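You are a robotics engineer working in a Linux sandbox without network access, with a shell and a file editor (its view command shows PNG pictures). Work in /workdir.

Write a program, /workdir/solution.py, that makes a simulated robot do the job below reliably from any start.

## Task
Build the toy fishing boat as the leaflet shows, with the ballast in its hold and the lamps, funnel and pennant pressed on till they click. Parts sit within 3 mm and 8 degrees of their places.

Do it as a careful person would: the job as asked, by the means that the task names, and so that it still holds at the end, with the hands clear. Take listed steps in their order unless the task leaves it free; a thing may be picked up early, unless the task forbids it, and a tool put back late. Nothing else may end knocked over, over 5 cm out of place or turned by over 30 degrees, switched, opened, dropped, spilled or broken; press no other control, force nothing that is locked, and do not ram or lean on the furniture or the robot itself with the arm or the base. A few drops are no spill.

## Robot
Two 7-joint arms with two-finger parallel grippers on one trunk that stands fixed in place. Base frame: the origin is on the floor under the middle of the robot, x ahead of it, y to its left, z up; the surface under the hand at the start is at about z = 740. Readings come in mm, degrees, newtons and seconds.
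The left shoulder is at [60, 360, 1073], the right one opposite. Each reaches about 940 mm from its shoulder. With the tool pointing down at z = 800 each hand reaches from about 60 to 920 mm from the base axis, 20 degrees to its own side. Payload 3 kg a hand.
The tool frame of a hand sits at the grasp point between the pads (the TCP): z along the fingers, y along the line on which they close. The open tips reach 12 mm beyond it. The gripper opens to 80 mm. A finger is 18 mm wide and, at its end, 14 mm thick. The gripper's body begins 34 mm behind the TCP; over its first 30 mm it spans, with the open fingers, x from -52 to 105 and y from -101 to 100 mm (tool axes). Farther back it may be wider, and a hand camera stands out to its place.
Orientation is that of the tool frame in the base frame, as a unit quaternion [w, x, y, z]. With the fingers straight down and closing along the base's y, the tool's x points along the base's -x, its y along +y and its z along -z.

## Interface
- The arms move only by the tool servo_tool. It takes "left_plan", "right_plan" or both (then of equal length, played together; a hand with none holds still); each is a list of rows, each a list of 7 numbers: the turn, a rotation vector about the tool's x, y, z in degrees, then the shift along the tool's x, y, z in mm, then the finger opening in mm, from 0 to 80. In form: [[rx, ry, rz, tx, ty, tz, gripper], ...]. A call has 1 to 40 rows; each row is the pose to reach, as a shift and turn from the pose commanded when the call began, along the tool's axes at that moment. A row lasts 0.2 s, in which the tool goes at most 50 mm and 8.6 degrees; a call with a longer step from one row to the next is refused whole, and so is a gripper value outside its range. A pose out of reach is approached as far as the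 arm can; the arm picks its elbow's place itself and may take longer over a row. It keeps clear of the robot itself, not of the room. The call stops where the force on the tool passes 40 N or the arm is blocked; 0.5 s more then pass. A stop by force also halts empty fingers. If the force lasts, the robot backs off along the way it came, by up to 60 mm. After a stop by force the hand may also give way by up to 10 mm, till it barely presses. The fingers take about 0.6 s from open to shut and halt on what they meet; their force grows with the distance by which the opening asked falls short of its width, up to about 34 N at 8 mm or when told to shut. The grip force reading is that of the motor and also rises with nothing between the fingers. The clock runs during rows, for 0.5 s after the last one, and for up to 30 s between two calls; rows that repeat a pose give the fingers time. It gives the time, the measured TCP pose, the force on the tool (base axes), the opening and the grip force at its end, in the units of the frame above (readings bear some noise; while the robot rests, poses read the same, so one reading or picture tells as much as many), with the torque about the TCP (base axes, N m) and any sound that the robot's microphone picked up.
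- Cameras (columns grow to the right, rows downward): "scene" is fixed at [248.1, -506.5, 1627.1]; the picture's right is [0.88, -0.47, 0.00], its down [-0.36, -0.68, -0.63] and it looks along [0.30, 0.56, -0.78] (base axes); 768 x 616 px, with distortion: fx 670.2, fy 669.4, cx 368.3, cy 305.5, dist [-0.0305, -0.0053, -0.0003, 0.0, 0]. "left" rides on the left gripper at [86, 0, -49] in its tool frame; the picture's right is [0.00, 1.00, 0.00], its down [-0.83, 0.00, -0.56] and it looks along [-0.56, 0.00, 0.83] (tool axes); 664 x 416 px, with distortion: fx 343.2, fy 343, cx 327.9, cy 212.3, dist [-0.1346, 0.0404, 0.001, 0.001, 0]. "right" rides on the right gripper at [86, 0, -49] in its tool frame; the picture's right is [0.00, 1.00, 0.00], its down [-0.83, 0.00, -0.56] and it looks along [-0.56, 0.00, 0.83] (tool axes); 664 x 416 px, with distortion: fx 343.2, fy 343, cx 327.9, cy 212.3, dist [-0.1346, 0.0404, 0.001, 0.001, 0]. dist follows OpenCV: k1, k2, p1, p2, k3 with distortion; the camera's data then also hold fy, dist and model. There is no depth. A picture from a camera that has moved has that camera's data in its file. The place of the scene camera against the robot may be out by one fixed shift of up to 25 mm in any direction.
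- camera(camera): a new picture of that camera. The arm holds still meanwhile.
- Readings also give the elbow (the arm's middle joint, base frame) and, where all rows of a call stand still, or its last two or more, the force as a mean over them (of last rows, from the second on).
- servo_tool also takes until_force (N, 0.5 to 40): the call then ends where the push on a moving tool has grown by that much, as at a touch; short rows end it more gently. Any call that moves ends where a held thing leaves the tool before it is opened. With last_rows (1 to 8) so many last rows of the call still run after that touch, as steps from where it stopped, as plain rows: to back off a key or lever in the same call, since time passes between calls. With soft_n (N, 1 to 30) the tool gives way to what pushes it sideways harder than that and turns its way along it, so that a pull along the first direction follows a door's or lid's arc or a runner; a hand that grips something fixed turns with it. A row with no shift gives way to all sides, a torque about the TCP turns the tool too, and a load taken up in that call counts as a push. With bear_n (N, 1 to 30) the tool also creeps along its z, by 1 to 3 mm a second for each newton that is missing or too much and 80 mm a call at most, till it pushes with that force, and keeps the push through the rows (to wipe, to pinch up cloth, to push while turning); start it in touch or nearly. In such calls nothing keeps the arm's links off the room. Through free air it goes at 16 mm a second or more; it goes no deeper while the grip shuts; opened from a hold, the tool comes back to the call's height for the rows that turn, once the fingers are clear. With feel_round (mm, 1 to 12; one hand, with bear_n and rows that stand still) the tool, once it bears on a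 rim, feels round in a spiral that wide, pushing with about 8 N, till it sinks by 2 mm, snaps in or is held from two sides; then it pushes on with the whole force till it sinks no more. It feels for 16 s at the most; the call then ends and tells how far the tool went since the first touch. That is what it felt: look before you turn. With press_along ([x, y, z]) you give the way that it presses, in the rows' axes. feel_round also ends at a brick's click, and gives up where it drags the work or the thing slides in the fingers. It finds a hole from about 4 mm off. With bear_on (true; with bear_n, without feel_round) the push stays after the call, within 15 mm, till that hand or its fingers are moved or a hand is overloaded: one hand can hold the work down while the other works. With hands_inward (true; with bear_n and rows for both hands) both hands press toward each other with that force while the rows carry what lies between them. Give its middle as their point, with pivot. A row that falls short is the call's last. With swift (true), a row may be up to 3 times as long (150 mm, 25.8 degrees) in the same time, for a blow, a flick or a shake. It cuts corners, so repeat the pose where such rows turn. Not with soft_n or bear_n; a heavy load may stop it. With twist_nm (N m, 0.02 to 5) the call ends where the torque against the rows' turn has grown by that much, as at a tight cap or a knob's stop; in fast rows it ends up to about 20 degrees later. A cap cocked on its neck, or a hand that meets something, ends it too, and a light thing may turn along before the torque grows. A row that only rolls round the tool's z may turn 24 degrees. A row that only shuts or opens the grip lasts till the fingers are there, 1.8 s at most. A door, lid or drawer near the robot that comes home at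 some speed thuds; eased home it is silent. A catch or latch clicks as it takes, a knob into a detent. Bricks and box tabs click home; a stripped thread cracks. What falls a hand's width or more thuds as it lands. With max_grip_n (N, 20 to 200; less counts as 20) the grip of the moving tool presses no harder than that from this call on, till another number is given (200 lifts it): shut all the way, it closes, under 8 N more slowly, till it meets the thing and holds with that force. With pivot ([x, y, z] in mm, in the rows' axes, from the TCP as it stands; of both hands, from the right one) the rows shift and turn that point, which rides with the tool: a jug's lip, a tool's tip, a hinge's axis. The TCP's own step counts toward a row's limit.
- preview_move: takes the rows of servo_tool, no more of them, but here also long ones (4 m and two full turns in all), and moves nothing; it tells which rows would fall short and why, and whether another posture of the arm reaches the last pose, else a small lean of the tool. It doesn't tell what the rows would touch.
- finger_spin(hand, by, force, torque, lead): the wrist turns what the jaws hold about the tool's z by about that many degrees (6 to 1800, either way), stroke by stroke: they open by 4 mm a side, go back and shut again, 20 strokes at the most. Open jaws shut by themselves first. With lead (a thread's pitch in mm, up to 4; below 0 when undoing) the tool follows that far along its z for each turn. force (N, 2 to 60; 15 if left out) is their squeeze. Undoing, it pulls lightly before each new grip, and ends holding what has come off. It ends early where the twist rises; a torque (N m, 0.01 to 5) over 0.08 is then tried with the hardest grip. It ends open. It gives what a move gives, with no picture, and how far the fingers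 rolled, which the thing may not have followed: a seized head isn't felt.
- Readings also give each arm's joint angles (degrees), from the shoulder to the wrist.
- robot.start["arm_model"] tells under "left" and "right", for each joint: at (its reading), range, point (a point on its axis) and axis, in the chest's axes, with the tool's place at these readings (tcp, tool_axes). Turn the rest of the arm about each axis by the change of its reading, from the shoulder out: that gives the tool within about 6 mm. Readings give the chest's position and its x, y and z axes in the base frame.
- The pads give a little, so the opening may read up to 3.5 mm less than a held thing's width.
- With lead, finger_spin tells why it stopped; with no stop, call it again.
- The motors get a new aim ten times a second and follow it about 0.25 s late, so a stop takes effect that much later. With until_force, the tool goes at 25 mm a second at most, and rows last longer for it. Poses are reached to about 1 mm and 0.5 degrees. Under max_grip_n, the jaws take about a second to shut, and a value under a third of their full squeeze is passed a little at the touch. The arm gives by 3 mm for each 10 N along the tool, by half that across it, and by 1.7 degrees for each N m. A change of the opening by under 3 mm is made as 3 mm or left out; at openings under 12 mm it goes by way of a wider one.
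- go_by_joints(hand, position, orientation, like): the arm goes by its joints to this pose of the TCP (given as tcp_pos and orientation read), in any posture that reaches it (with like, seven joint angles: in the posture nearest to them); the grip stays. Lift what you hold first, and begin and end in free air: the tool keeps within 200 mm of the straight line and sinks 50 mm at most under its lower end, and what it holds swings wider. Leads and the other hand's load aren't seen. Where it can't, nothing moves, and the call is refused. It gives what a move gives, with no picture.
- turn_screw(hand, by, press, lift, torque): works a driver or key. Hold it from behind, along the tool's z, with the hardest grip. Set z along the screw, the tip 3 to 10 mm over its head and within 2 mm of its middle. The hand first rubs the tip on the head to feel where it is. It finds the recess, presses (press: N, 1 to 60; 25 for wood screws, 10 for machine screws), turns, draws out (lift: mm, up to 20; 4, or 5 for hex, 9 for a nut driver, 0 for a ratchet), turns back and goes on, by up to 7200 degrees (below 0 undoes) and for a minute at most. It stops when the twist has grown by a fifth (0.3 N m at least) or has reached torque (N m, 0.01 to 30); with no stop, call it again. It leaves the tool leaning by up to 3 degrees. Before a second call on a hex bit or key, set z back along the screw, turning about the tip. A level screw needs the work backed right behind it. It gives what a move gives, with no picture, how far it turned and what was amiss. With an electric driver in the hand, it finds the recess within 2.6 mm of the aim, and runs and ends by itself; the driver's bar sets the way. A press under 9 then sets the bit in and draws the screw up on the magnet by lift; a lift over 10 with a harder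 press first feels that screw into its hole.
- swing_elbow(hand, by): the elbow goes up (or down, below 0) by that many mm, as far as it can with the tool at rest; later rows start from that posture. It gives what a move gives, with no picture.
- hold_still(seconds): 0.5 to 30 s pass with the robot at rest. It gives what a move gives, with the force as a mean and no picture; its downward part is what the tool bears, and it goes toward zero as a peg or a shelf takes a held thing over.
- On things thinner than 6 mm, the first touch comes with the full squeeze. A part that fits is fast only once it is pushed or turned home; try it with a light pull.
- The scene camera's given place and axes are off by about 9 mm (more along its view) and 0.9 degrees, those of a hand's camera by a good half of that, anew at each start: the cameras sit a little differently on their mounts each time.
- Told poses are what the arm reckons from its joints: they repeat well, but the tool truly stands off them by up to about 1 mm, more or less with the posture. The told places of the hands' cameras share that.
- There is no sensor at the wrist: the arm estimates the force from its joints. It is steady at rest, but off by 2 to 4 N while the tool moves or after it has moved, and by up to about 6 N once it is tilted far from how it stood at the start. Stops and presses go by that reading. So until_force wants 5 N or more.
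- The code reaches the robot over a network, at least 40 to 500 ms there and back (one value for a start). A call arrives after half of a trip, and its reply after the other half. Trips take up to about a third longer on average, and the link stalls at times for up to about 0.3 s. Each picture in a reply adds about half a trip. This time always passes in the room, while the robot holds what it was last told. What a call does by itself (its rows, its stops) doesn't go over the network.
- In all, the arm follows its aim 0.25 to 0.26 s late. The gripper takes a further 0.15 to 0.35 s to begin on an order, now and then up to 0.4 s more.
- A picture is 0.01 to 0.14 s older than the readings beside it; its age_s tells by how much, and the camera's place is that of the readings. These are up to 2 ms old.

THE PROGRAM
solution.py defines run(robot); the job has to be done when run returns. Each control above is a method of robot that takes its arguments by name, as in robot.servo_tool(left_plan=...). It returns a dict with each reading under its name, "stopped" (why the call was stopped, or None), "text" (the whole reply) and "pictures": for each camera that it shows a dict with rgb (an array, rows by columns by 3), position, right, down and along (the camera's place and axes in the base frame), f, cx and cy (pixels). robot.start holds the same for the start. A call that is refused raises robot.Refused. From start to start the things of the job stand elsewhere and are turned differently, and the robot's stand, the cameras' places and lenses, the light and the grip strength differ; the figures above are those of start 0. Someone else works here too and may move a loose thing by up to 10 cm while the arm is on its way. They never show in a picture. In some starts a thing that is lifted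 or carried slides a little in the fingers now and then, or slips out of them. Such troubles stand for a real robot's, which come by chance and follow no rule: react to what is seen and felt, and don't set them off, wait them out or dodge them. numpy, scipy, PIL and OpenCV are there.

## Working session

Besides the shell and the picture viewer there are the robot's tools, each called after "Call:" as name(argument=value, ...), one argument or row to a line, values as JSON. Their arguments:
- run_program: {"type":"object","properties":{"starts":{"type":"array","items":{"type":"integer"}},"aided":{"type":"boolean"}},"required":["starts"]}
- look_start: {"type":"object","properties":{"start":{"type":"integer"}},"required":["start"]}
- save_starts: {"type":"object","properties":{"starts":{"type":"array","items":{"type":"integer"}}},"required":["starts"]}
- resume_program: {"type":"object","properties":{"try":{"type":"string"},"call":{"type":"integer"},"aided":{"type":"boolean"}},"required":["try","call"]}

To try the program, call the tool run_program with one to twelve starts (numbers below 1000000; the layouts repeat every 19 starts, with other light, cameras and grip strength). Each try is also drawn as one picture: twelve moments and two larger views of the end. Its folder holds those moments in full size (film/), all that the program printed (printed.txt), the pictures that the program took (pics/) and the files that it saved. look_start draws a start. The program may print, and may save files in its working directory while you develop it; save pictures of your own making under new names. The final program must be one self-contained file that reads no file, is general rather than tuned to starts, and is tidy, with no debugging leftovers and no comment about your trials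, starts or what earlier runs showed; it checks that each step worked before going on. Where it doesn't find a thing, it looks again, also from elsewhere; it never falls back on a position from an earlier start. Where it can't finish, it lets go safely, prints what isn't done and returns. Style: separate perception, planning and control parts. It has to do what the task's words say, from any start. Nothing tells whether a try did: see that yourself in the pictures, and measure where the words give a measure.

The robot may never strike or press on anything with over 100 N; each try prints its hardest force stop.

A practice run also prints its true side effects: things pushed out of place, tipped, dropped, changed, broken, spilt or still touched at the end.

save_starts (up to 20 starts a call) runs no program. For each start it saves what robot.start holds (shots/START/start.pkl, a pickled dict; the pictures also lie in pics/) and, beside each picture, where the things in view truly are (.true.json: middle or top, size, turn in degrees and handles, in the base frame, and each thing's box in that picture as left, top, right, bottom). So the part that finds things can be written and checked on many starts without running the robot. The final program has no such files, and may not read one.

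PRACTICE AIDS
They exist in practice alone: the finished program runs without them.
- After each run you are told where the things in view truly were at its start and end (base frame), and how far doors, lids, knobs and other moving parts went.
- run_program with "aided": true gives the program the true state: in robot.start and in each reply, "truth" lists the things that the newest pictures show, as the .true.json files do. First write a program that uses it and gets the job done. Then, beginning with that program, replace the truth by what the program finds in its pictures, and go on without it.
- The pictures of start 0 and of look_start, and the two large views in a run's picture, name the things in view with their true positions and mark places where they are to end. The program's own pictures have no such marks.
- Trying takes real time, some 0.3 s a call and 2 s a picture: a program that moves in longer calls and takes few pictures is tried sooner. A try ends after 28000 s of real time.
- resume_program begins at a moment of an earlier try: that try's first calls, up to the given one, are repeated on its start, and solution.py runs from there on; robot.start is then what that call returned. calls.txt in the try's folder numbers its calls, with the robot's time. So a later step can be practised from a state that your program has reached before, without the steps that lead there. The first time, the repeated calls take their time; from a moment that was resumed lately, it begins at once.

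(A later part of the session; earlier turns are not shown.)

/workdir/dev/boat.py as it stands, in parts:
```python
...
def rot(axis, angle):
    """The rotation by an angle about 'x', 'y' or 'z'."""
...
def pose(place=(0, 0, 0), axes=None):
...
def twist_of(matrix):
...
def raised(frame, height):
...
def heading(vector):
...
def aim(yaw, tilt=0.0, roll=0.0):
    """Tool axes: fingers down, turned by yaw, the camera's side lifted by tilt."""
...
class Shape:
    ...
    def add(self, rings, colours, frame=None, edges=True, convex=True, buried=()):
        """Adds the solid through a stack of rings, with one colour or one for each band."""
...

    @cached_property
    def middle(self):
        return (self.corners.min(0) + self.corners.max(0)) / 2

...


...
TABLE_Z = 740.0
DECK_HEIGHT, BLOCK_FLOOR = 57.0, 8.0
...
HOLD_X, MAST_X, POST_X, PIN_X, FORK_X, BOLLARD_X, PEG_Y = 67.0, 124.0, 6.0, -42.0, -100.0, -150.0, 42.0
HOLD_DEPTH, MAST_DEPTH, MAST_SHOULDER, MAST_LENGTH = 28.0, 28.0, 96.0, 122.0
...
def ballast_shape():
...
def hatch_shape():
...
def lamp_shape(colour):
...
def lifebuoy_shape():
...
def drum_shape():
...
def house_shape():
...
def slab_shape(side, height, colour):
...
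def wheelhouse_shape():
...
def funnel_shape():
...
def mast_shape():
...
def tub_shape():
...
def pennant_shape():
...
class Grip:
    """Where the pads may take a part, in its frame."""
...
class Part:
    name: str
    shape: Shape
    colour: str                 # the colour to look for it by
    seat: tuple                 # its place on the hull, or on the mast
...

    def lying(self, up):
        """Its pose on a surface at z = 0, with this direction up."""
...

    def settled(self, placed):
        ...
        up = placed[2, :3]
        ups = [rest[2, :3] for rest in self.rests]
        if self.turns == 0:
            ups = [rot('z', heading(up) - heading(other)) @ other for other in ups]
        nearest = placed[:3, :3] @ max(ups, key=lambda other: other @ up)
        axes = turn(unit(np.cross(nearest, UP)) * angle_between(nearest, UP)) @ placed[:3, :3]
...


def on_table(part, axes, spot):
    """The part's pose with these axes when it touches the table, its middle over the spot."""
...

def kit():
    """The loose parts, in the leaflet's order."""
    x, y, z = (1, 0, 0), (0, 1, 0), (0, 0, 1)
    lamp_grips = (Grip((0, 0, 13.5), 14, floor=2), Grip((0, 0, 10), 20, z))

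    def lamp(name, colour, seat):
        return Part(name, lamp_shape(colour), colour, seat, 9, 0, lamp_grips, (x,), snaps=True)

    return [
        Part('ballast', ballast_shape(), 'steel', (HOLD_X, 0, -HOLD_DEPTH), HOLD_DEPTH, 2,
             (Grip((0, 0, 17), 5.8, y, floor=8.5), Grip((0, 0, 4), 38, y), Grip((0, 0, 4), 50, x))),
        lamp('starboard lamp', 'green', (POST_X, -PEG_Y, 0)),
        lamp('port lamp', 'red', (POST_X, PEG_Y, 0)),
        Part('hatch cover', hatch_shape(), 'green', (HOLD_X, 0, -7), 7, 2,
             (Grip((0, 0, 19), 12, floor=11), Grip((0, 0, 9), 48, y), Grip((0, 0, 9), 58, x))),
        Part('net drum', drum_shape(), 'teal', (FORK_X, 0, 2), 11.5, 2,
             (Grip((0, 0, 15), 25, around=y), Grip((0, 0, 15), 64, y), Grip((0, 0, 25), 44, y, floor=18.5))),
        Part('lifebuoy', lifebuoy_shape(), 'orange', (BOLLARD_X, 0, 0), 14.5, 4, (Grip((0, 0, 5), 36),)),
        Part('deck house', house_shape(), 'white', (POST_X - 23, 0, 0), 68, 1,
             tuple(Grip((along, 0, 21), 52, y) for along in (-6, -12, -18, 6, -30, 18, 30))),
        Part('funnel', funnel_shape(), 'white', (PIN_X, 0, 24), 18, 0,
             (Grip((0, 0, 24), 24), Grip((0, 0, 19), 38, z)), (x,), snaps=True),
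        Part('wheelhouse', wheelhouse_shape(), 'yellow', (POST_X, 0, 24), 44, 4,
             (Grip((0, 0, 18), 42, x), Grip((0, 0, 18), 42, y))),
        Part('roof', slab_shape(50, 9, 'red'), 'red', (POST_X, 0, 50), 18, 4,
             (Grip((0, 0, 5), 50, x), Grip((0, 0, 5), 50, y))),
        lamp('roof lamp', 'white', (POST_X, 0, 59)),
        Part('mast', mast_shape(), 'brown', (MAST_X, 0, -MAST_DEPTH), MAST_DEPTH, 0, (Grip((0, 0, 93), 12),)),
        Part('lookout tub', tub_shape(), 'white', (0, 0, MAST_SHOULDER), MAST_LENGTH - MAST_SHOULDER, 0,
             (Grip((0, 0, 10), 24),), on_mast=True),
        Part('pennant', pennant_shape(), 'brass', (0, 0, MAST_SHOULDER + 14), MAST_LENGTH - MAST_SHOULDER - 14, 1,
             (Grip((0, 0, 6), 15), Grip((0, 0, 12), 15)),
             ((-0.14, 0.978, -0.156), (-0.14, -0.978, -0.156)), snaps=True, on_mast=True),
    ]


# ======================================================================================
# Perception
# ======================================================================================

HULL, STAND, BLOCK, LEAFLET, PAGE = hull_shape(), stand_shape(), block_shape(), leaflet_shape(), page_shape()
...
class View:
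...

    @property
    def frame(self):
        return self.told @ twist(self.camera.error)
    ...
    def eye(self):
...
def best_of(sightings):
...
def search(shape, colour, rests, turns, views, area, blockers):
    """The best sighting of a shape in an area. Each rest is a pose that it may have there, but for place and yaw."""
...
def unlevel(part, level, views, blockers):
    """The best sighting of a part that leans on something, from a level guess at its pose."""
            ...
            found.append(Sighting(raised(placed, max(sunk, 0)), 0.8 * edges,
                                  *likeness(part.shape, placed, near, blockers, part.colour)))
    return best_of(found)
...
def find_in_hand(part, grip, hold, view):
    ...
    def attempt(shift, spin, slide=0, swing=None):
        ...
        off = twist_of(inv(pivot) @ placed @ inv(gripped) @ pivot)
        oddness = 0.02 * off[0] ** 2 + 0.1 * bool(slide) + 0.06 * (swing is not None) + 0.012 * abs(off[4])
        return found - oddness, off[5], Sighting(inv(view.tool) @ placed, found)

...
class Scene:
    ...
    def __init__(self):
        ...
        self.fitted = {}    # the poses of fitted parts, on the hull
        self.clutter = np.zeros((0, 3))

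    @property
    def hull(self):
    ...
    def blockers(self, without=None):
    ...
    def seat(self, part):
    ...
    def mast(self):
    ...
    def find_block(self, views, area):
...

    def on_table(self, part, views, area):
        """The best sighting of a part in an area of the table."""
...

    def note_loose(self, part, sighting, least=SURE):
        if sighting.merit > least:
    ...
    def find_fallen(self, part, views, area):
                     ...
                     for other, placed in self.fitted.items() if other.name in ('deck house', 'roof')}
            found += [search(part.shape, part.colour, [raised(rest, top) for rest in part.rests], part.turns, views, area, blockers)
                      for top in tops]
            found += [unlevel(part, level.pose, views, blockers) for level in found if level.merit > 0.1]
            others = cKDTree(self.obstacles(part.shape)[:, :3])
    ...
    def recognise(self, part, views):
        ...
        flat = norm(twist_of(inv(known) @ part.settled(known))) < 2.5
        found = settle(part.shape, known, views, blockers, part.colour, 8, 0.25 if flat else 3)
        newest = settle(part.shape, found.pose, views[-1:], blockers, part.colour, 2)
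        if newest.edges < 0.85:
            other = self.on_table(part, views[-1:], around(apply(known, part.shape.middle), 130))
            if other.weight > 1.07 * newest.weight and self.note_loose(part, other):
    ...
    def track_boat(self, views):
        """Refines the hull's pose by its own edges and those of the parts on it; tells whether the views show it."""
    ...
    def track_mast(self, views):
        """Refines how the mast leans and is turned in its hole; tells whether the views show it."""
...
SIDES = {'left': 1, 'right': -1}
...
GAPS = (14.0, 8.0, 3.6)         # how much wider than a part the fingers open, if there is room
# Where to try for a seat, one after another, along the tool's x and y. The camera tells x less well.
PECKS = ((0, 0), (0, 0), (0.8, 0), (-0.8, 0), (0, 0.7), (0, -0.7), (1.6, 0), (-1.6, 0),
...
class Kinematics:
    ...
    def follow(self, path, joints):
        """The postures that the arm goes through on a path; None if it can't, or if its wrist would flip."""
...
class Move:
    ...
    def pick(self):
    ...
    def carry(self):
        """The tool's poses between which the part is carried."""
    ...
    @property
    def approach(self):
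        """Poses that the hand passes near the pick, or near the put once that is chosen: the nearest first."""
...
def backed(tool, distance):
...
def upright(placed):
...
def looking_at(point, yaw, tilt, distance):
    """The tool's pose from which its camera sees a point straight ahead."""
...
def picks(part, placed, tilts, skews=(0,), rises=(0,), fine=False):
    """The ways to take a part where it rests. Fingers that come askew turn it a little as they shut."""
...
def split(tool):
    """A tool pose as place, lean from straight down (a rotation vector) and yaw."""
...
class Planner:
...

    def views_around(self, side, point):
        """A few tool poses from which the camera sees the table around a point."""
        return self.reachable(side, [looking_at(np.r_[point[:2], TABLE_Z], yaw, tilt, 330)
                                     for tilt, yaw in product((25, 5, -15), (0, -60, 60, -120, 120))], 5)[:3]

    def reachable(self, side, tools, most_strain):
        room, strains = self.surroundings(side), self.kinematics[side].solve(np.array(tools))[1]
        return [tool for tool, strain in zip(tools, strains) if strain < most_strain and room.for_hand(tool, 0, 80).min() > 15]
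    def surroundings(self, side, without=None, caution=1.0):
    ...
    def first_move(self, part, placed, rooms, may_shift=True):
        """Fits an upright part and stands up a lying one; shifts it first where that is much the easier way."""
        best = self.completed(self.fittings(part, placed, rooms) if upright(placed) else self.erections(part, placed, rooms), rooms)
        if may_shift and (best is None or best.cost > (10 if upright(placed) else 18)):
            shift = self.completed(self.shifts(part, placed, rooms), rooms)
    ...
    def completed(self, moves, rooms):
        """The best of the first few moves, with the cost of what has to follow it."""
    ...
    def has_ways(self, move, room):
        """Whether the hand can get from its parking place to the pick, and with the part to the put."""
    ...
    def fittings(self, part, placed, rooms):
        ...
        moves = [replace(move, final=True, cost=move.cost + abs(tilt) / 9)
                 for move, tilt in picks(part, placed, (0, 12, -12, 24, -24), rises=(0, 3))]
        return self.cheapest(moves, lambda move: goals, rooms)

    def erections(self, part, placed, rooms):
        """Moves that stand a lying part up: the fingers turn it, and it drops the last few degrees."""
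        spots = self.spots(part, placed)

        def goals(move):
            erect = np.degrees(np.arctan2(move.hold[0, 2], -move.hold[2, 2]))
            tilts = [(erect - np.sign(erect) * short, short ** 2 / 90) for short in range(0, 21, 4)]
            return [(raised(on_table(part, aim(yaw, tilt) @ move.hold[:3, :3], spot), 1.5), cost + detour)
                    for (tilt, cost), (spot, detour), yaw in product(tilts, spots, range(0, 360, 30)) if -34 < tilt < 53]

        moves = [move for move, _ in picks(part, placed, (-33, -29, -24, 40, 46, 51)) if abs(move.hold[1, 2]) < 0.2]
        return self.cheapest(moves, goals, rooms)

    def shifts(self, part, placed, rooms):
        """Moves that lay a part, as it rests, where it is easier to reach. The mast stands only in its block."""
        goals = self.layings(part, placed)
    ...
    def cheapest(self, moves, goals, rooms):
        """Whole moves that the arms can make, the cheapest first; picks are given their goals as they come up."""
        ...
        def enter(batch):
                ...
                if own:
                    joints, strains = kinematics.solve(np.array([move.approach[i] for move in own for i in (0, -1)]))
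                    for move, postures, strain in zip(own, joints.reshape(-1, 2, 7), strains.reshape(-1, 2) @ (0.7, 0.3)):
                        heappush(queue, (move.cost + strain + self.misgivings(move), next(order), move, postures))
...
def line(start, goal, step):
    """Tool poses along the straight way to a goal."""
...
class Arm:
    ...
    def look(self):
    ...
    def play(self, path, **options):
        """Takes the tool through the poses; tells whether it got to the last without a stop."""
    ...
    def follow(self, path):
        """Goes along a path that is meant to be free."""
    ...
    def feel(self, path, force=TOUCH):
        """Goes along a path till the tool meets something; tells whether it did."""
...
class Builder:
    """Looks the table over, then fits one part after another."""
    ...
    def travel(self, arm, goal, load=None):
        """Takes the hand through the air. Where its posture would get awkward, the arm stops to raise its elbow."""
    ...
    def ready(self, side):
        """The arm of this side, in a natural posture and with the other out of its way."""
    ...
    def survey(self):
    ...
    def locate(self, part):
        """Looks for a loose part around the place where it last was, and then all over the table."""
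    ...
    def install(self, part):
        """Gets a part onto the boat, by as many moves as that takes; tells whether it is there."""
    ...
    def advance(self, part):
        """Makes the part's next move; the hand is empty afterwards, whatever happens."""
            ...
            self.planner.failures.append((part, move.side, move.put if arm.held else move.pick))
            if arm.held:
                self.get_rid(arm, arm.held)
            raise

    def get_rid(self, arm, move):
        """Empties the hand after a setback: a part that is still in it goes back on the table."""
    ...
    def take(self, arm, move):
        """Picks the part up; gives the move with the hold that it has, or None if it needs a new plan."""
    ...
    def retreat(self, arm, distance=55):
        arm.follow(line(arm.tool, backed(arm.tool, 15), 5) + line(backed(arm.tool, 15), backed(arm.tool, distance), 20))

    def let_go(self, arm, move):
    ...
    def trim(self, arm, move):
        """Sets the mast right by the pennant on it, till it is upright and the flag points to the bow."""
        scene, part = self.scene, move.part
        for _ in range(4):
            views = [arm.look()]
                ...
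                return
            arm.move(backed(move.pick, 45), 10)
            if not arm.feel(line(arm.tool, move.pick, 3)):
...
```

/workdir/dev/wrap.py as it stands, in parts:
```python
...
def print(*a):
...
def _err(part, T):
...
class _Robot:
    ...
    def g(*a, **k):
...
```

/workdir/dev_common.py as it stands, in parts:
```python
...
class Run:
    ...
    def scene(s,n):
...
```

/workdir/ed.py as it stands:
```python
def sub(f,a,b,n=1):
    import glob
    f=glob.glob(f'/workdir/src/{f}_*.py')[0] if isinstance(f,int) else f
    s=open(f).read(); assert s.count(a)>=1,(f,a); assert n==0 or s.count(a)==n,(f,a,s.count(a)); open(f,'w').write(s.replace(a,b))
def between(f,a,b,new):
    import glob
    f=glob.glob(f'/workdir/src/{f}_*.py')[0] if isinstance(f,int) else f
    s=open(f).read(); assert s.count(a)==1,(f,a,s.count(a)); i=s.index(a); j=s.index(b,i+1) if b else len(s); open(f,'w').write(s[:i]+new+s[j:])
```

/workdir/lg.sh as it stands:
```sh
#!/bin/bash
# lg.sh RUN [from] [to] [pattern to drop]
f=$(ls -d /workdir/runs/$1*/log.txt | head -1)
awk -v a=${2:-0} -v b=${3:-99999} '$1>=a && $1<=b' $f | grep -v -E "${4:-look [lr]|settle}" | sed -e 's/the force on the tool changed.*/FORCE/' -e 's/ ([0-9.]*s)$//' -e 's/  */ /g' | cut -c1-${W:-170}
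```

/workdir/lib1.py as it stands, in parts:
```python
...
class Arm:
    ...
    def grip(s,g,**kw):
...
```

View /workdir/v/a.png

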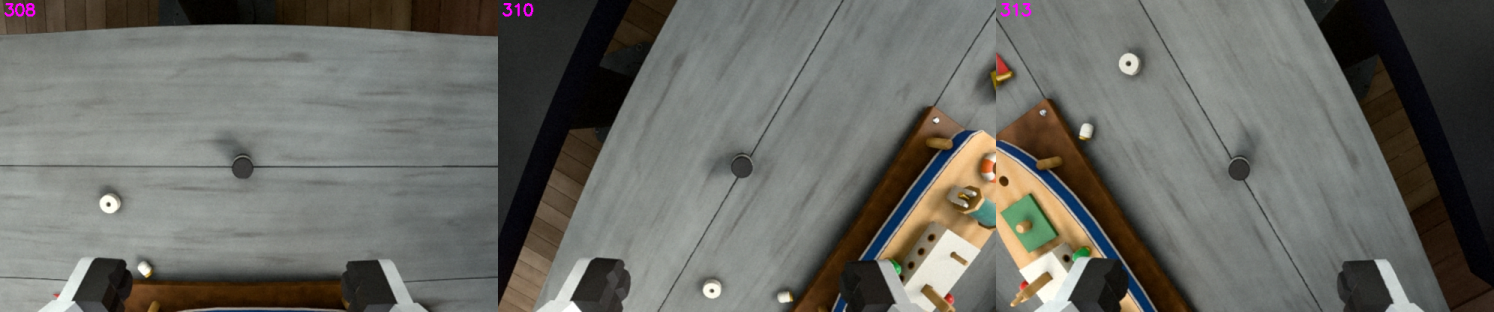

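```bash
cd /workdir && for s in 4 5 6; do tail -40 runs/027_start$s/log.txt | grep -E "track_mast|find_in_hand|insert" | tail -4 | sed -e 's/  */ /g' | cut -c1-260; done; grep -h find_in_hand runs/027*/log.txt | python3 -c "
import sys,re
for l in sys.stdin:
    m=re.findall(r'\[([^\]]*)\]',l); v=[[float(x) for x in a.split()] for a in m]
    t=re.findall(r'tilt (\d+)/(\d+)',l)
    if len(v)<4: continue
    if max(map(abs,v[1]))>1.5 or max(map(abs,v[2]))>2.5 or abs(int(t[1][0])-int(t[1][1]))>2 or max(map(abs,v[0]))>2.2 or float(re.search(r' e(\d\.\d+)',l)[1])<0.6: print(re.sub(' +',' ',l.strip()).replace('find_in_hand','')[:-7])
"
```

```text
 387 948.2 track_mast True [123.99 0.04 -28.01 0.12 0.42 0. ] e0.86 ERR [1.2 1.03 0.08] tilt 0/0 yaw -167.0/-89 (0.1s)
 388 952.6 insert pennant True [0.41 0.34 1.97] (4.2s)
 392 959.3 track_mast True [124. -0.07 -28. 0.02 0.4 6.13] e0.61 ERR [2.1 1.21 0.09] tilt 0/0 yaw -161.0/-84 ERR [ 1.52 0.56 -1.5 ] tilt 0/0 yaw -84.0/-84 (0.3s)
 399 971.6 track_mast True [123.97 -0.1 -27.99 -0.02 0.49 1.22] e0.63 ERR [1.77 0.36 0.08] tilt 0/0 yaw -167.0/-89 ERR [ 1.04 0.54 -1.54] tilt 0/0 yaw -89.0/-89 (0.4s)
 432 1106.7 find_in_hand pennant e0.86 GERR [ 0.26 -1.52 -1.27] tilt 1/1 yaw -91.0/-91 change [-0.15 -0.22 -0.04] [ 0. 0. -1.7] ERR [ 0.78 -1.28 -1.23] tilt 1/1 yaw -91.0/-90 (0.3s)
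 432 1106.7 track_mast True [123.9 0.16 -28.01 -0.37 0.62 0. ] e0.83 ERR [ 0.21 -2. -0.29] tilt 0/1 yaw 150.0/-90 (0.0s)
 433 1111.4 insert pennant True [-0.55 1.4 1.71] (2.9s)
 437 1118.2 track_mast True [124.05 -0.08 -28. 0.04 0.06 1.58] e0.52 ERR [ 0.26 -0.97 -0.17] tilt 0/0 yaw 152.0/-89 ERR [ 0.55 -1.29 -1.69] tilt 0/0 yaw -89.0/-89 (0.3s)
 475 1297.6 track_mast True [124.03 0.08 -28. -1.38 0.15 -6.8 ] e0.62 ERR [0.65 0.09 0.05] tilt 2/1 yaw 173.0/-97 ERR [-0.31 0.66 -1.48] tilt 2/1 yaw -97.0/-97 (0.4s)
 482 1311.8 track_mast True [124.01 0.01 -28. -0.32 -0.53 -3.63] e0.62 ERR [ 0.33 0.16 -0.03] tilt 0/1 yaw 179.0/-94 ERR [-0.08 0.53 -1.41] tilt 0/1 yaw -91.0/-94 (0.5s)
 489 1325.5 track_mast True [123.99 -0.01 -28. 0.16 -0.37 -4.85] e0.58 ERR [ 0. -0.32 0.04] tilt 0/0 yaw 176.0/-95 ERR [-0.24 -0.09 -1.37] tilt 0/0 yaw -94.0/-95 (0.4s)
 496 1339.3 track_mast True [124.03 0.05 -28. 0.27 -0.8 -5.4 ] e0.61 ERR [0.01 0.17 0.02] tilt 0/1 yaw 175.0/-95 ERR [-0.46 0.92 -1.3 ] tilt 0/1 yaw -95.0/-95 (0.4s)
139 366.7  port lamp e0.74 GERR [1.82 1.19 0.23] tilt 1/0 yaw -43.0/-30 change [ 1.56 -0.08 0.31] [ 0. 0. -0.01] ERR [0.41 1.91 0.25] tilt 1/0 yaw -43.0/-30
154 404.5  hatch cover e0.88 GERR [0.93 1.08 3.23] tilt 0/0 yaw -80.0/-90 change [ 0.32 -0.03 3.1 ] [ -0.01 0. -10.25] ERR [0.69 1.29 0.14] tilt 0/0 yaw -80.0/-80
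156 406.6  hatch cover e0.93 GERR [1.28 0.62 3.34] tilt 0/0 yaw -90.0/-100 change [ 0.37 -0.02 3.02] [ -0.01 0.01 -10.22] ERR [1.06 0.91 0.32] tilt 0/0 yaw -90.0/-90
189 474.2  lifebuoy e0.86 GERR [-0.34 0.28 -0.28] tilt 0/0 yaw -87.0/0 change [-0.22 -0.01 0.06] [ 0.01 -0.04 6.99] ERR [-0.35 0.06 -0.34] tilt 0/0 yaw -87.0/-7
191 476.0  lifebuoy e0.88 GERR [-0.16 0.6 0.23] tilt 0/0 yaw -80.0/7 change [-0.27 0.05 0.05] [ 0.01 -0.03 6.73] ERR [-0.08 0.34 0.17] tilt 0/0 yaw -80.0/0
46 141.0  ballast e0.90 GERR [-0.15 -2.31 -0.38] tilt 0/0 yaw -90.0/90 change [ 0.11 -0.01 0.03] [-0.01 -0.01 -0.05] ERR [-0.14 -2.41 -0.44] tilt 0/0 yaw -90.0/90
139 385.1  port lamp e0.76 GERR [ 1.61 1.45 -0.39] tilt 0/0 yaw -157.0/-150 change [1.82 0.07 0.03] [-0. 0. 0.01] ERR [-0.14 1.98 -0.42] tilt 0/0 yaw -157.0/-150
141 387.2  port lamp e0.74 GERR [ 1.56 0.96 -0.09] tilt 0/0 yaw -158.0/-150 change [1.82 0.06 0.03] [-0. -0. 0.01] ERR [-0.18 1.5 -0.13] tilt 0/0 yaw -158.0/-150
198 526.3  lifebuoy e0.95 GERR [1.28 0.54 0.05] tilt 1/1 yaw -88.0/-89 change [-0.01 -0.03 0.09] [0.06 0.06 7.13] ERR [ 1.25 0.55 -0.04] tilt 1/1 yaw -88.0/-96
200 528.2  lifebuoy e0.90 GERR [ 0.62 1.46 -0.47] tilt 0/0 yaw -82.0/-83 change [-0.07 -0.05 0.1 ] [0.06 0.06 7.35] ERR [ 0.54 1.41 -0.57] tilt 0/0 yaw -82.0/-91
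358 952.0  mast e0.88 GERR [-0.08 -0.41 -2.02] tilt 0/0 yaw 151.0/-90 change [-2.1 -0.26 -0.03] [ 0.19 -1.04 -0. ] ERR [ 0.86 -0.73 -2.01] tilt 0/1 yaw 151.0/-90
360 953.8  mast e0.90 GERR [-0.14 -0.66 -2.14] tilt 1/1 yaw 150.0/-90 change [-2.04 -0.33 -0. ] [ 0.21 -0.92 -0. ] ERR [ 0.85 -1.05 -2.17] tilt 1/0 yaw 150.0/-90
92 273.1  starboard lamp e0.96 GERR [-0.89 0.34 -0.16] tilt 0/0 yaw 88.0/75 change [ 1.66 -0.08 0.34] [ 0. -0. -0.01] ERR [ 0.77 -0.02 -0.16] tilt 0/0 yaw 88.0/75
94 275.2  starboard lamp e0.89 GERR [-1.01 1.62 -0.35] tilt 0/0 yaw 89.0/75 change [ 1.67 -0.1 0.34] [ 0. -0. -0.01] ERR [ 0.66 1.28 -0.34] tilt 0/0 yaw 89.0/75
198 546.8  lifebuoy e0.96 GERR [-0.26 -1.26 0.04] tilt 0/0 yaw 85.0/-0 change [0.28 0. 0.11] [-1.53 -0.03 7.28] ERR [-0.33 -0.97 -0.01] tilt 0/0 yaw 85.0/-8
338 928.2  roof e0.98 GERR [-0.08 -0.54 4.61] tilt 1/0 yaw 90.0/0 change [-1.03 0.27 4.7 ] [ 0.05 -1.09 -0.16] ERR [ 0.2 -0.48 -0.2 ] tilt 1/1 yaw 90.0/0
340 930.2  roof e0.98 GERR [ 0.09 -0.96 4.31] tilt 1/1 yaw 90.0/-0 change [-1.68 0.28 5.21] [ 0. -1.93 -0.04] ERR [ 0.34 -1.27 -1.15] tilt 1/1 yaw 90.0/-0
409 1128.3  mast e0.90 GERR [ 1.16 0.12 -2.32] tilt 1/0 yaw -179.0/-90 change [-0.44 -0.17 0.04] [ 0.08 -0.25 0. ] ERR [ 1.31 -0.01 -2.37] tilt 1/0 yaw -179.0/-90
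429 1178.5  lookout tub e0.91 GERR [0.38 0.18 0.28] tilt 0/0 yaw 158.0/-90 change [ 0.47 -0.11 -0.01] [-0. 2.38 -0. ] ERR [0.49 0. 0.28] tilt 0/3 yaw 158.0/-90
468 1282.9  pennant e0.86 GERR [-0.15 0.27 1.74] tilt 7/1 yaw -89.0/-91 change [0.9 0.22 0.03] [ 0.02 -0.02 3.01] ERR [-0.2 0.96 1.71] tilt 7/1 yaw -89.0/-94
470 1285.2  pennant e0.89 GERR [0.35 1.15 2.25] tilt 5/1 yaw -86.0/-87 change [1.16 0.26 0. ] [ 0. -0. 0.29] ERR [1.04 2.06 2.23] tilt 5/1 yaw -86.0/-87
46 136.0  ballast e0.79 GERR [0.54 0.23 4.68] tilt 1/0 yaw -90.0/90 change [1.54 0.05 4.93] [ 0.02 -0. 0.09] ERR [ 0.47 -0.25 -0.46] tilt 1/0 yaw -90.0/90
48 137.6  ballast e0.65 GERR [ 1.42 -0.67 4.88] tilt 1/0 yaw -90.0/90 change [1.18 0.05 4.66] [-0.01 -0. -0.05] ERR [ 1.35 -0.85 0.09] tilt 1/0 yaw -90.0/90
97 264.1  starboard lamp e0.67 GERR [-1.07 0.03 -0.45] tilt 10/0 yaw 110.0/-165 change [1.72 0.04 0.38] [-0. 0. 0.] ERR [ 0.46 0.88 -0.46] tilt 10/0 yaw 110.0/-165
99 265.8  starboard lamp e0.79 GERR [-1.23 -0.36 -0.59] tilt 10/0 yaw 110.0/-165 change [ 1.88 -0.03 0.39] [ 0. 0. -0.] ERR [ 0.42 0.62 -0.59] tilt 10/0 yaw 110.0/-165
150 420.6  port lamp e0.73 GERR [ 2.25 -0.69 -0.34] tilt 1/0 yaw 79.0/75 change [2.11 0.13 0.04] [-0. 0. 0.01] ERR [ 0.24 -0.03 -0.4 ] tilt 1/0 yaw 79.0/75
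192 529.9  net drum e0.94 GERR [-0.28 2.45 2.29] tilt 0/0 yaw 90.0/-90 change [-0.02 -0.02 2.32] [ 0.1 0. -0.23] ERR [-0.27 1.54 0.15] tilt 0/0 yaw 90.0/-90
194 531.7  net drum e0.93 GERR [-0.06 2.06 2.49] tilt 0/0 yaw 90.0/-91 change [ 0.05 -0. 2.27] [ 0.1 0. -0.2] ERR [-0.07 1.11 0.43] tilt 0/0 yaw 90.0/-90
212 579.1  lifebuoy e0.93 GERR [ 0.08 1. -0.56] tilt 0/1 yaw -178.0/179 change [-0.32 -0.01 -0.14] [ 1.47 0.04 -6.91] ERR [ 0.23 0.7 -0.49] tilt 0/1 yaw -178.0/-174
214 580.8  lifebuoy e0.93 GERR [ 0.73 0.2 -0.09] tilt 1/1 yaw 175.0/173 change [-0.49 -0.02 -0.13] [ 0.72 0.02 -3.38] ERR [ 0.91 -0.27 -0.07] tilt 1/1 yaw 175.0/176
```

```bash
cd /workdir && W=175 ./lg.sh 027_start6 471 503 "look [lr]|settle|route|track_boat|track_mast"; S=110 python3 t21.py 027_start6:475:pennant 027_start6:482:pennant 027_start6:489:pennant
```

```text
 471 1290.0 servo l 17 7.0 [660.5, -73.3, 895.5] F [-0.3, 2.6, 0.6] w 13.7 q [ 38 45 -4 78 5 56 -87] el 190 stopped in row 16 (left hand): FORCE
 471 1290.0 insert pennant True [-0.07 -0.67 2.76]
 472 1293.8 servo l 22 18 [661.1, -74.2, 892.7] F [-1.4, 1.7, 2.0] w 13.4 q [ 38 45 -4 78 5 56 -87] el 189 heard: snap stopped in row 15 (left hand): FORCE
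 473 1295.4 servo l 2 [660.4, -73.1, 891.3] F [2.2, 3.1, 0.5] w 28.3 q [ 38 45 -4 78 5 56 -87] el 190
 474 1297.6 servo l 7 [660.2, -70.5, 946.0] F [1.2, 1.4, -0.2] w 28.3 q [ 38 41 -3 77 4 61 -86] el 199
 476 1299.9 servo l 3 [663.5, -75.9, 936.8] F [0.6, 2.1, -0.2] w 28.3 q [ 37 44 -2 72 3 65 -92] el 192
 477 1304.0 servo l 16 7.0 [662.9, -76.1, 892.1] F [0.5, 1.5, 1.3] w 28.3 q [ 37 47 -2 74 2 60 -92] el 189
 478 1305.6 servo l 2 [662.8, -76.0, 892.2] F [0.5, 1.6, 1.5] w 13.7 q [ 37 47 -2 74 2 60 -92] el 189
 479 1308.0 servo l 8 7.0 [660.0, -75.8, 891.9] F [2.0, 4.6, 0.6] w 13.7 q [ 38 46 -3 77 3 57 -85] el 188
 480 1309.6 servo l 2 [659.9, -75.8, 891.9] F [2.0, 4.5, 0.3] w 17.9 q [ 38 46 -3 77 3 57 -85] el 188
 481 1311.8 servo l 7 [659.9, -75.4, 946.3] F [0.1, 2.6, -0.8] w 17.9 q [ 38 42 -3 75 2 62 -85] el 195
 483 1314.1 servo l 2 [660.9, -73.8, 937.5] F [1.3, 1.3, 0.7] w 17.9 q [ 37 42 -2 75 3 62 -89] el 198
 484 1318.3 servo l 17 7.0 [661.2, -74.4, 892.2] F [0.2, 1.9, -0.6] w 17.9 q [ 38 46 -4 77 4 57 -90] el 188
 485 1319.9 servo l 2 [661.2, -74.4, 892.6] F [1.8, 1.2, 2.0] w 13.7 q [ 38 46 -4 77 4 57 -89] el 188
 486 1321.7 servo l 5 7.0 [660.6, -75.5, 892.8] F [1.1, 2.5, 0.1] w 13.4 q [ 39 46 -4 76 4 58 -86] el 185
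 487 1323.3 servo l 2 [660.5, -75.5, 892.8] F [1.1, 2.1, 0.0] w 28.3 q [ 39 46 -4 76 4 58 -86] el 185
 488 1325.5 servo l 7 [659.9, -75.6, 947.5] F [0.6, 2.3, 0.7] w 28.3 q [ 39 42 -4 75 3 63 -85] el 193
 490 1328.0 servo l 3 [659.6, -74.3, 937.3] F [0.1, 1.6, -1.2] w 28.3 q [ 38 42 -3 76 3 61 -90] el 196
 491 1332.1 servo l 17 7.0 [659.5, -75.3, 892.8] F [-0.1, 1.9, 0.2] w 28.3 q [ 38 45 -2 77 3 57 -90] el 190
 492 1333.7 servo l 2 [659.4, -75.3, 892.9] F [-0.1, 3.1, 0.9] w 13.7 q [ 38 45 -2 78 3 56 -90] el 190
 493 1335.7 servo l 6 7.0 [659.9, -76.0, 892.8] F [0.9, 3.4, 2.3] w 13.4 q [ 38 46 -3 77 3 57 -85] el 188
 494 1337.2 servo l 2 [660.5, -76.0, 891.9] F [0.8, 2.7, 0.3] w 28.3 q [ 38 46 -3 77 3 57 -85] el 188
 495 1339.3 servo l 7 [660.1, -76.1, 946.7] F [0.9, 2.4, -1.2] w 28.3 q [ 38 42 -3 75 3 63 -85] el 196
 497 1341.5 servo l 2 [658.9, -73.4, 936.7] F [1.6, 2.4, -1.7] w 28.3 q [ 37 42 -2 77 2 61 -90] el 198
 498 1345.6 servo l 16 7.0 [659.7, -74.2, 892.7] F [0.0, 1.8, 1.1] w 28.3 q [ 38 45 -3 78 4 56 -91] el 190
 499 1347.4 servo l 2 [659.7, -74.1, 892.8] F [0.4, 1.7, 1.6] w 13.4 q [ 38 45 -3 78 4 56 -91] el 190
 500 1349.6 servo l 7 7.0 [660.7, -76.9, 892.5] F [-0.1, 3.7, 2.8] w 13.4 q [ 39 46 -4 76 4 58 -86] el 185
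 501 1351.2 servo l 2 [660.3, -76.6, 891.9] F [0.6, 1.5, 0.5] w 28.3 q [ 39 46 -4 76 4 58 -86] el 185
 502 1353.4 servo l 7 [659.7, -76.6, 946.5] F [0.6, 2.2, 0.4] w 28.3 q [ 39 42 -4 75 3 63 -85] el 193
 503 1359.1 servo l 24 [405.4, 316.3, 1213.7] F [1.4, 1.4, -0.3] w 28.3 q [ 22 -39 -11 133 -6 85 -12] el 426
pennant 0.6477272727272727 [-0.42 -0.42 -0.04  0.02 -0.01 -0.99] [-14.01  10.88  48.57]
pennant 0.8435754189944135 [-0.01 -0.02  0.13  0.01 -0.   -0.06] [-9.79  6.74 48.1 ]
pennant 0.8033707865168539 [-0.38  0.09  0.06  0.01 -0.01 -0.45] [-10.54   5.59  49.37]
```

View /workdir/v/a.png

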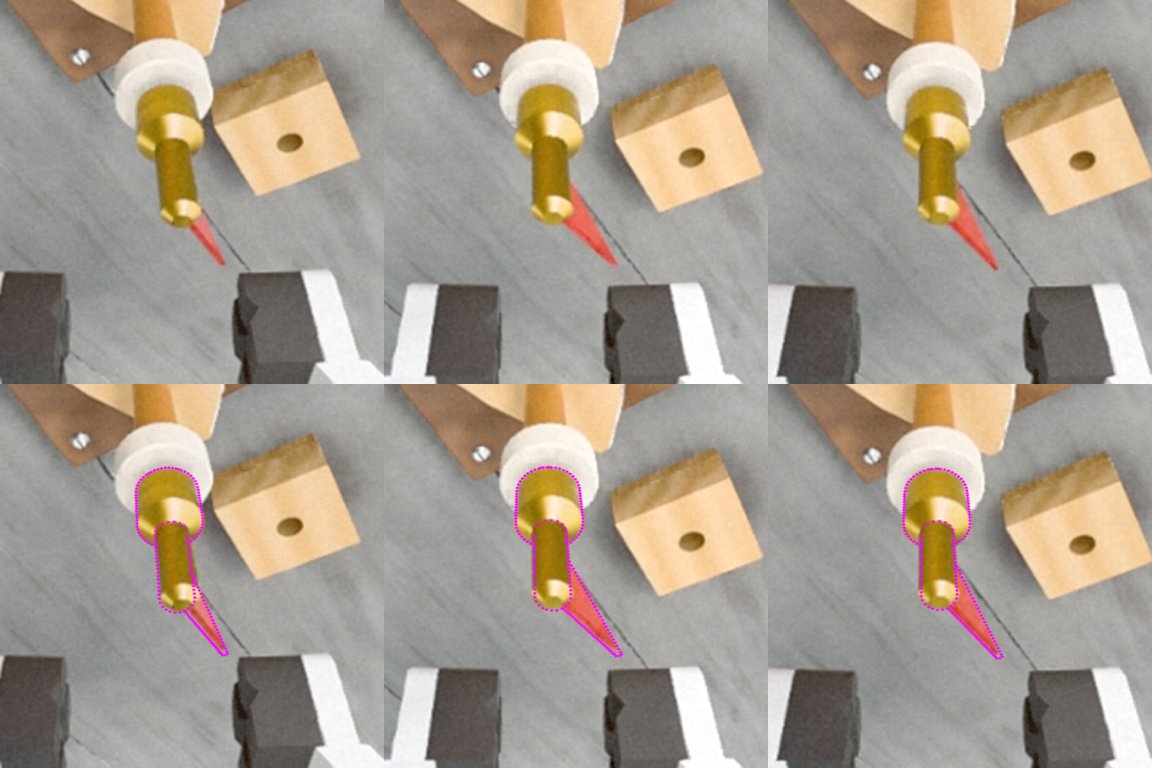

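```bash
cd /workdir && python3 - <<'EOF'
from ed import *
# kit
between(2,"    colour: str                 # the colour","    def lying(",'''    colours: tuple              # the colours to look for it by, the most telling first
    seat: tuple                 # its place on the hull, or on the mast
    lead: float                 # how far above the seat it begins to engage
    turns: int                  # how many turns about its z look alike; 0 if it is round
    grips: tuple
    sides: tuple = ()           # its directions that may point up when it is laid down
    tumbles: tuple = ()         # and those that may do so only after a fall
    topple: float = 20.0        # how far it may lean when let go, and still fall onto its foot
    snaps: bool = False
    on_mast: bool = False

    @cached_property
    def rests(self):
        return [np.eye(4)] + [self.lying(np.array(up, float)) for up in self.sides + self.tumbles]

''')
sub(2,"""        ups = [rest[2, :3] for rest in self.rests]
        if self.turns == 0:
            ups = [rot('z', heading(up) - heading(other)) @ other for other in ups]
""","""        ups = [rot('z', yaw) @ rest[2, :3] for rest in self.rests
               for yaw in (np.arange(0, 360, 360 / self.turns) if self.turns else [heading(up) - heading(rest[2])])]
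""")
between(2,"def kit():",None,'''def kit():
    """The loose parts, in the leaflet's order."""
    x, y, z, under = (1, 0, 0), (0, 1, 0), (0, 0, 1), (0, 0, -1)
    lamp_grips = (Grip((0, 0, 13.5), 14, floor=2), Grip((0, 0, 10), 20, z))

    def lamp(name, colour, seat):
        return Part(name, lamp_shape(colour), (colour,), seat, 9, 0, lamp_grips, (x,), snaps=True)

    return [
        Part('ballast', ballast_shape(), ('steel',), (HOLD_X, 0, -HOLD_DEPTH), HOLD_DEPTH, 2,
             (Grip((0, 0, 17), 5.8, y, floor=8.5), Grip((0, 0, 4), 38, y), Grip((0, 0, 4), 50, x)),
             tumbles=((0, -12.2, -16.1),), topple=66),
        lamp('starboard lamp', 'green', (POST_X, -PEG_Y, 0)),
        lamp('port lamp', 'red', (POST_X, PEG_Y, 0)),
        Part('hatch cover', hatch_shape(), ('green',), (HOLD_X, 0, -7), 7, 2,
             (Grip((0, 0, 19), 12, floor=11), Grip((0, 0, 9), 48, y), Grip((0, 0, 9), 58, x)),
             tumbles=((0, -12, -19), (-12, 0, -24)), topple=72),
        Part('net drum', drum_shape(), ('teal',), (FORK_X, 0, 2), 11.5, 2,
             (Grip((0, 0, 15), 25, around=y), Grip((0, 0, 15), 64, y), Grip((0, 0, 25), 44, y, floor=18.5))),
        Part('lifebuoy', lifebuoy_shape(), ('orange',), (BOLLARD_X, 0, 0), 14.5, 4, (Grip((0, 0, 5), 36),)),
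        Part('deck house', house_shape(), ('white',), (POST_X - 23, 0, 0), 68, 1,
             tuple(Grip((along, 0, 21), 52, y) for along in (-6, -12, -18, 6, -30, 18, 30)),
             tumbles=(under, x, (-1, 0, 0)), topple=40),
        Part('funnel', funnel_shape(), ('white', 'black'), (PIN_X, 0, 24), 18, 0,
             (Grip((0, 0, 24), 24), Grip((0, 0, 19), 38, z)), (x,), (under,), snaps=True),
        Part('wheelhouse', wheelhouse_shape(), ('yellow',), (POST_X, 0, 24), 44, 4,
             (Grip((0, 0, 18), 42, x), Grip((0, 0, 18), 42, y)), tumbles=(x, under), topple=30),
        Part('roof', slab_shape(50, 9, 'red'), ('red',), (POST_X, 0, 50), 18, 4,
             (Grip((0, 0, 5), 50, x), Grip((0, 0, 5), 50, y))),
        lamp('roof lamp', 'white', (POST_X, 0, 59)),
        Part('mast', mast_shape(), ('brown',), (MAST_X, 0, -MAST_DEPTH), MAST_DEPTH, 0, (Grip((0, 0, 93), 12),),
             tumbles=(x,)),
        Part('lookout tub', tub_shape(), ('white',), (0, 0, MAST_SHOULDER), MAST_LENGTH - MAST_SHOULDER, 0,
             (Grip((0, 0, 10), 24),), tumbles=(x, under), on_mast=True),
        Part('pennant', pennant_shape(), ('brass', 'red'), (0, 0, MAST_SHOULDER + 14), MAST_LENGTH - MAST_SHOULDER - 14, 1,
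             (Grip((0, 0, 6), 15), Grip((0, 0, 12), 15)),
             ((-0.14, 0.978, -0.156), (-0.14, -0.978, -0.156)), snaps=True, on_mast=True),
    ]


''')
# perception
sub(3,"part.colour)))","part.colours[0])))")
sub(3,"blockers, part.colour, 8,","blockers, part.colours[0], 8,")
sub(3,"blockers, part.colour, 2)","blockers, part.colours[0], 2)")
between(3,"    def on_table(self, part, views, area):","    def note_loose(",'''    def on_table(self, part, views, area, height=TABLE_Z):
        """The best sighting of a part in an area of the table, or of another level."""
        rests = [raised(rest, height) for rest in part.rests[:None if part in self.tumbled else 1 + len(part.sides)]]
        if part.name == 'mast' and height == TABLE_Z:
            self.find_block(views, area)
            rests[0] = raised(rests[0], BLOCK_FLOOR)
        found = []
        for colour in part.colours:
            if best_of(found).merit < 0.7:
                found.append(search(part.shape, colour, rests, part.turns, views, area, self.blockers(part.shape)))
        return best_of(found)

''')
between(3,"            found += [search(part.shape, part.colour, [raised","            found += [unlevel(","            found += [self.on_table(part, views, area, top) for top in tops]\n")
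sub(3,"        if newest.edges < 0.85:\n","        if newest.edges < 0.85 or part in self.tumbled:\n")
sub(3,"        self.clutter = np.zeros((0, 3))\n","        self.tumbled = set()    # the parts that may have fallen\n        self.clutter = np.zeros((0, 3))\n")
sub(3,"+ 0.012 * abs(off[4])\n","+ abs(off[4:]) @ (0.012, 0.008)\n")
# planning
between(4,"    def views_around(","    def reachable(",'''    def views_around(self, side, point):
        """A few tool poses from which the camera sees the table around a point: from above and from two sides."""
        return [tool for tilts, yaws in (((25, 10, -5), (0, -60, 60)), ((0, 15, -15), (-70, -110, -40)), ((0, 15, -15), (70, 110, 40)))
                for tool in self.reachable(side, [looking_at(np.r_[point[:2], TABLE_Z], yaw, tilt, 330)
                                                  for tilt, yaw in product(tilts, yaws)], 5)[:1]]

''')
sub(4,"        best = self.completed(self.fittings(part, placed, rooms) if upright(placed) else self.erections(part, placed, rooms), rooms)\n","""        ready = upright(placed) or part.name == 'mast'
        best = self.completed((self.fittings if ready else self.erections)(part, placed, rooms), rooms)
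""")
sub(4,"""                 for move, tilt in picks(part, placed, (0, 12, -12, 24, -24), rises=(0, 3))]""","""                 for move, tilt in picks(part, placed, (0, 12, -12, 24, -24) if upright(placed) else STEEP_TILTS, rises=(0, 3))]""")
between(4,"    def erections(","    def shifts(",'''    def erections(self, part, placed, rooms):
        """Moves that stand a lying part up, or lay an inverted one down: the fingers turn it, and it drops the rest."""
        spots, inverted = self.spots(part, placed), placed[2, 2] < -0.95

        def goals(move):
            erect = np.degrees(np.arctan2(move.hold[0, 2], -move.hold[2, 2]))
            erect -= np.sign(erect) * 90 * inverted
            shorts = np.arange(0, (12 if inverted else part.topple) + 1, 4)
            tilts = [(erect - np.sign(erect) * short, 4.4 * (short / part.topple) ** 2) for short in shorts]
            return [(raised(on_table(part, aim(yaw, tilt) @ move.hold[:3, :3], spot), 1.5), cost + detour)
                    for (tilt, cost), (spot, detour), yaw in product(tilts, spots, range(0, 360, 30)) if -34 < tilt < 53]

        return self.cheapest([move for move, _ in picks(part, placed, STEEP_TILTS) if abs(move.hold[1, 2]) < 0.2], goals, rooms)

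''')
sub(4,"# Where to try for a seat","STEEP_TILTS = (-33, -29, -24, 40, 46, 51)   # of the hand, to take a part that is to be turned upright\n# Where to try for a seat")
sub(4,"for move in own for i in (0, -1)]))\n                    for move, postures, strain in zip(own, joints.reshape(-1, 2, 7), strains.reshape(-1, 2) @ (0.7, 0.3)):","for move in own for i in (0, 2, -1)]))\n                    for move, postures, strain in zip(own, joints.reshape(-1, 3, 7), strains.reshape(-1, 3) @ (0.6, 0.15, 0.25)):")
sub(4,"""    def approach(self):""","""    def approach(self):""")
sub(4,"    @property\n    def approach(self):","    @cached_property\n    def approach(self):")
# job
sub(6,"            if arm.held:\n                self.get_rid(arm, arm.held)","            if arm.held:\n                self.scene.tumbled.add(part)\n                self.get_rid(arm, arm.held)")
sub(6,"        arm.follow(line(arm.tool, backed(arm.tool, 15), 5)","        arm.play(line(arm.tool, backed(arm.tool, 15), 5)")
between(6,"        scene, part = self.scene, move.part\n        for _ in range(4):","            arm.move(backed(move.pick, 45), 10)",'''        scene, part, overturn = self.scene, move.part, 0.0
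        for attempt, allowed in enumerate((3, 3, 3, 3.5, 4, 4.5, 5, 5.5)):
            views = [arm.look()]
            scene.track_boat(views), scene.track_mast(views)
            proper = scene.hull @ pose(scene.mast.seat) @ pose(part.seat)
            off = twist_of(inv(proper) @ scene.seat(part))
            if norm(off[:2]) < 1.8 and abs(off[5]) < allowed:
                return
            overturn -= 0.6 * off[5] * (attempt > 0)
            move = replace(move, start=scene.seat(part), goal=proper @ pose(axes=rot('z', overturn)))
''')
EOF
grep -n "part.colour\b" src/*.py; python3 t24.py 026_start4 247 funnel | tail -1; cat build.sh
```

```text
right 8.915412424390947 [460.  17. 756.] y168 t40 [ 555. -303.  769.] y90 t-34
#!/bin/bash
cd /workdir
cat src/[0-9]_*.py > solution.py
[ "$1" = final ] || cat dev/wrap.py >> solution.py
[ -n "$2" ] && cat $2 >> solution.py
python3 -c "import ast;ast.parse(open('/workdir/solution.py').read())" && wc -l solution.py
```

```bash
cd /workdir && cat > dev/tumble.py <<'EOF'


def _flip(b, part, angle, h):
    pl = b.planner
    for _ in range(4):
        placed = b.scene.loose[part]; rooms = {s: pl.surroundings(s, part.shape, 1.0) for s in SIDES}; spots = pl.spots(part, placed)
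        def goals(move):
            t0 = np.degrees(np.arcsin(move.pick[2, 0])); t = t0 + angle * (1 if t0 < 0 else -1)
            gs = [(raised(on_table(part, aim(yaw, t) @ move.hold[:3, :3], spot), h), d) for (spot, d), yaw in product(spots, range(0, 360, 30))]
            return [g for g in gs if g[0][2, 2] < placed[2, 2] - 0.5]
        ms = [m for m, _ in picks(part, placed, STEEP_TILTS) if abs(m.hold[1, 2]) < 0.2 and (part.name not in ('ballast', 'hatch cover') or m.grip.width > 30)]
        move = next((m for m in islice(pl.cheapest(ms, goals, rooms), 10) if pl.has_ways(m, rooms[m.side])), None)
        if move is None: print('TEST no flip', part.name); return
        arm = b.ready(move.side); move = b.take(arm, move)
        if move: break
    b.travel(arm, move.carry[1], move.load); arm.feel(line(arm.tool, move.put, 3), 5); b.let_go(arm, move)
    b.scene.tumbled.add(part); b.locate(part)
    print('TEST flipped', part.name, b.scene.loose[part][2, :3], _err(part, b.scene.loose[part]))
def _run(robot):
    b = Builder(robot); b.survey(); K = {p.name: p for p in b.parts}
    A = b.scene.hull[0, 3] > 635
    plan = [('lookout tub', [80, 80], 2), ('wheelhouse', [80], 2), ('ballast', [125], 30), ('funnel', [80], 2), ('mast', [80], 3)] if A else \
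           [('lookout tub', [80], 2), ('wheelhouse', [80, 80], 2), ('hatch cover', [125], 30), ('deck house', [80, 80], 2), ('mast', [80], 3)]
    for name, angles, h in plan:
        part = K[name]
        try:
            if part not in b.scene.loose: b.locate(part)
            for angle in angles: _flip(b, part, angle, h)
            if name == 'mast': print('TEST mast', b.install(part)); continue
            for _ in range(5):
                if upright(b.scene.loose[part]):
                    b.locate(part)
                    if upright(b.scene.loose[part]): break
                b.advance(part)
            print('TEST done', name, b.scene.loose[part][2, :3], _err(part, b.scene.loose[part]))
        except Setback as e: print('TEST', name, e)
EOF
./build.sh dev dev/tumble.py
```

```text
2065 solution.py
```

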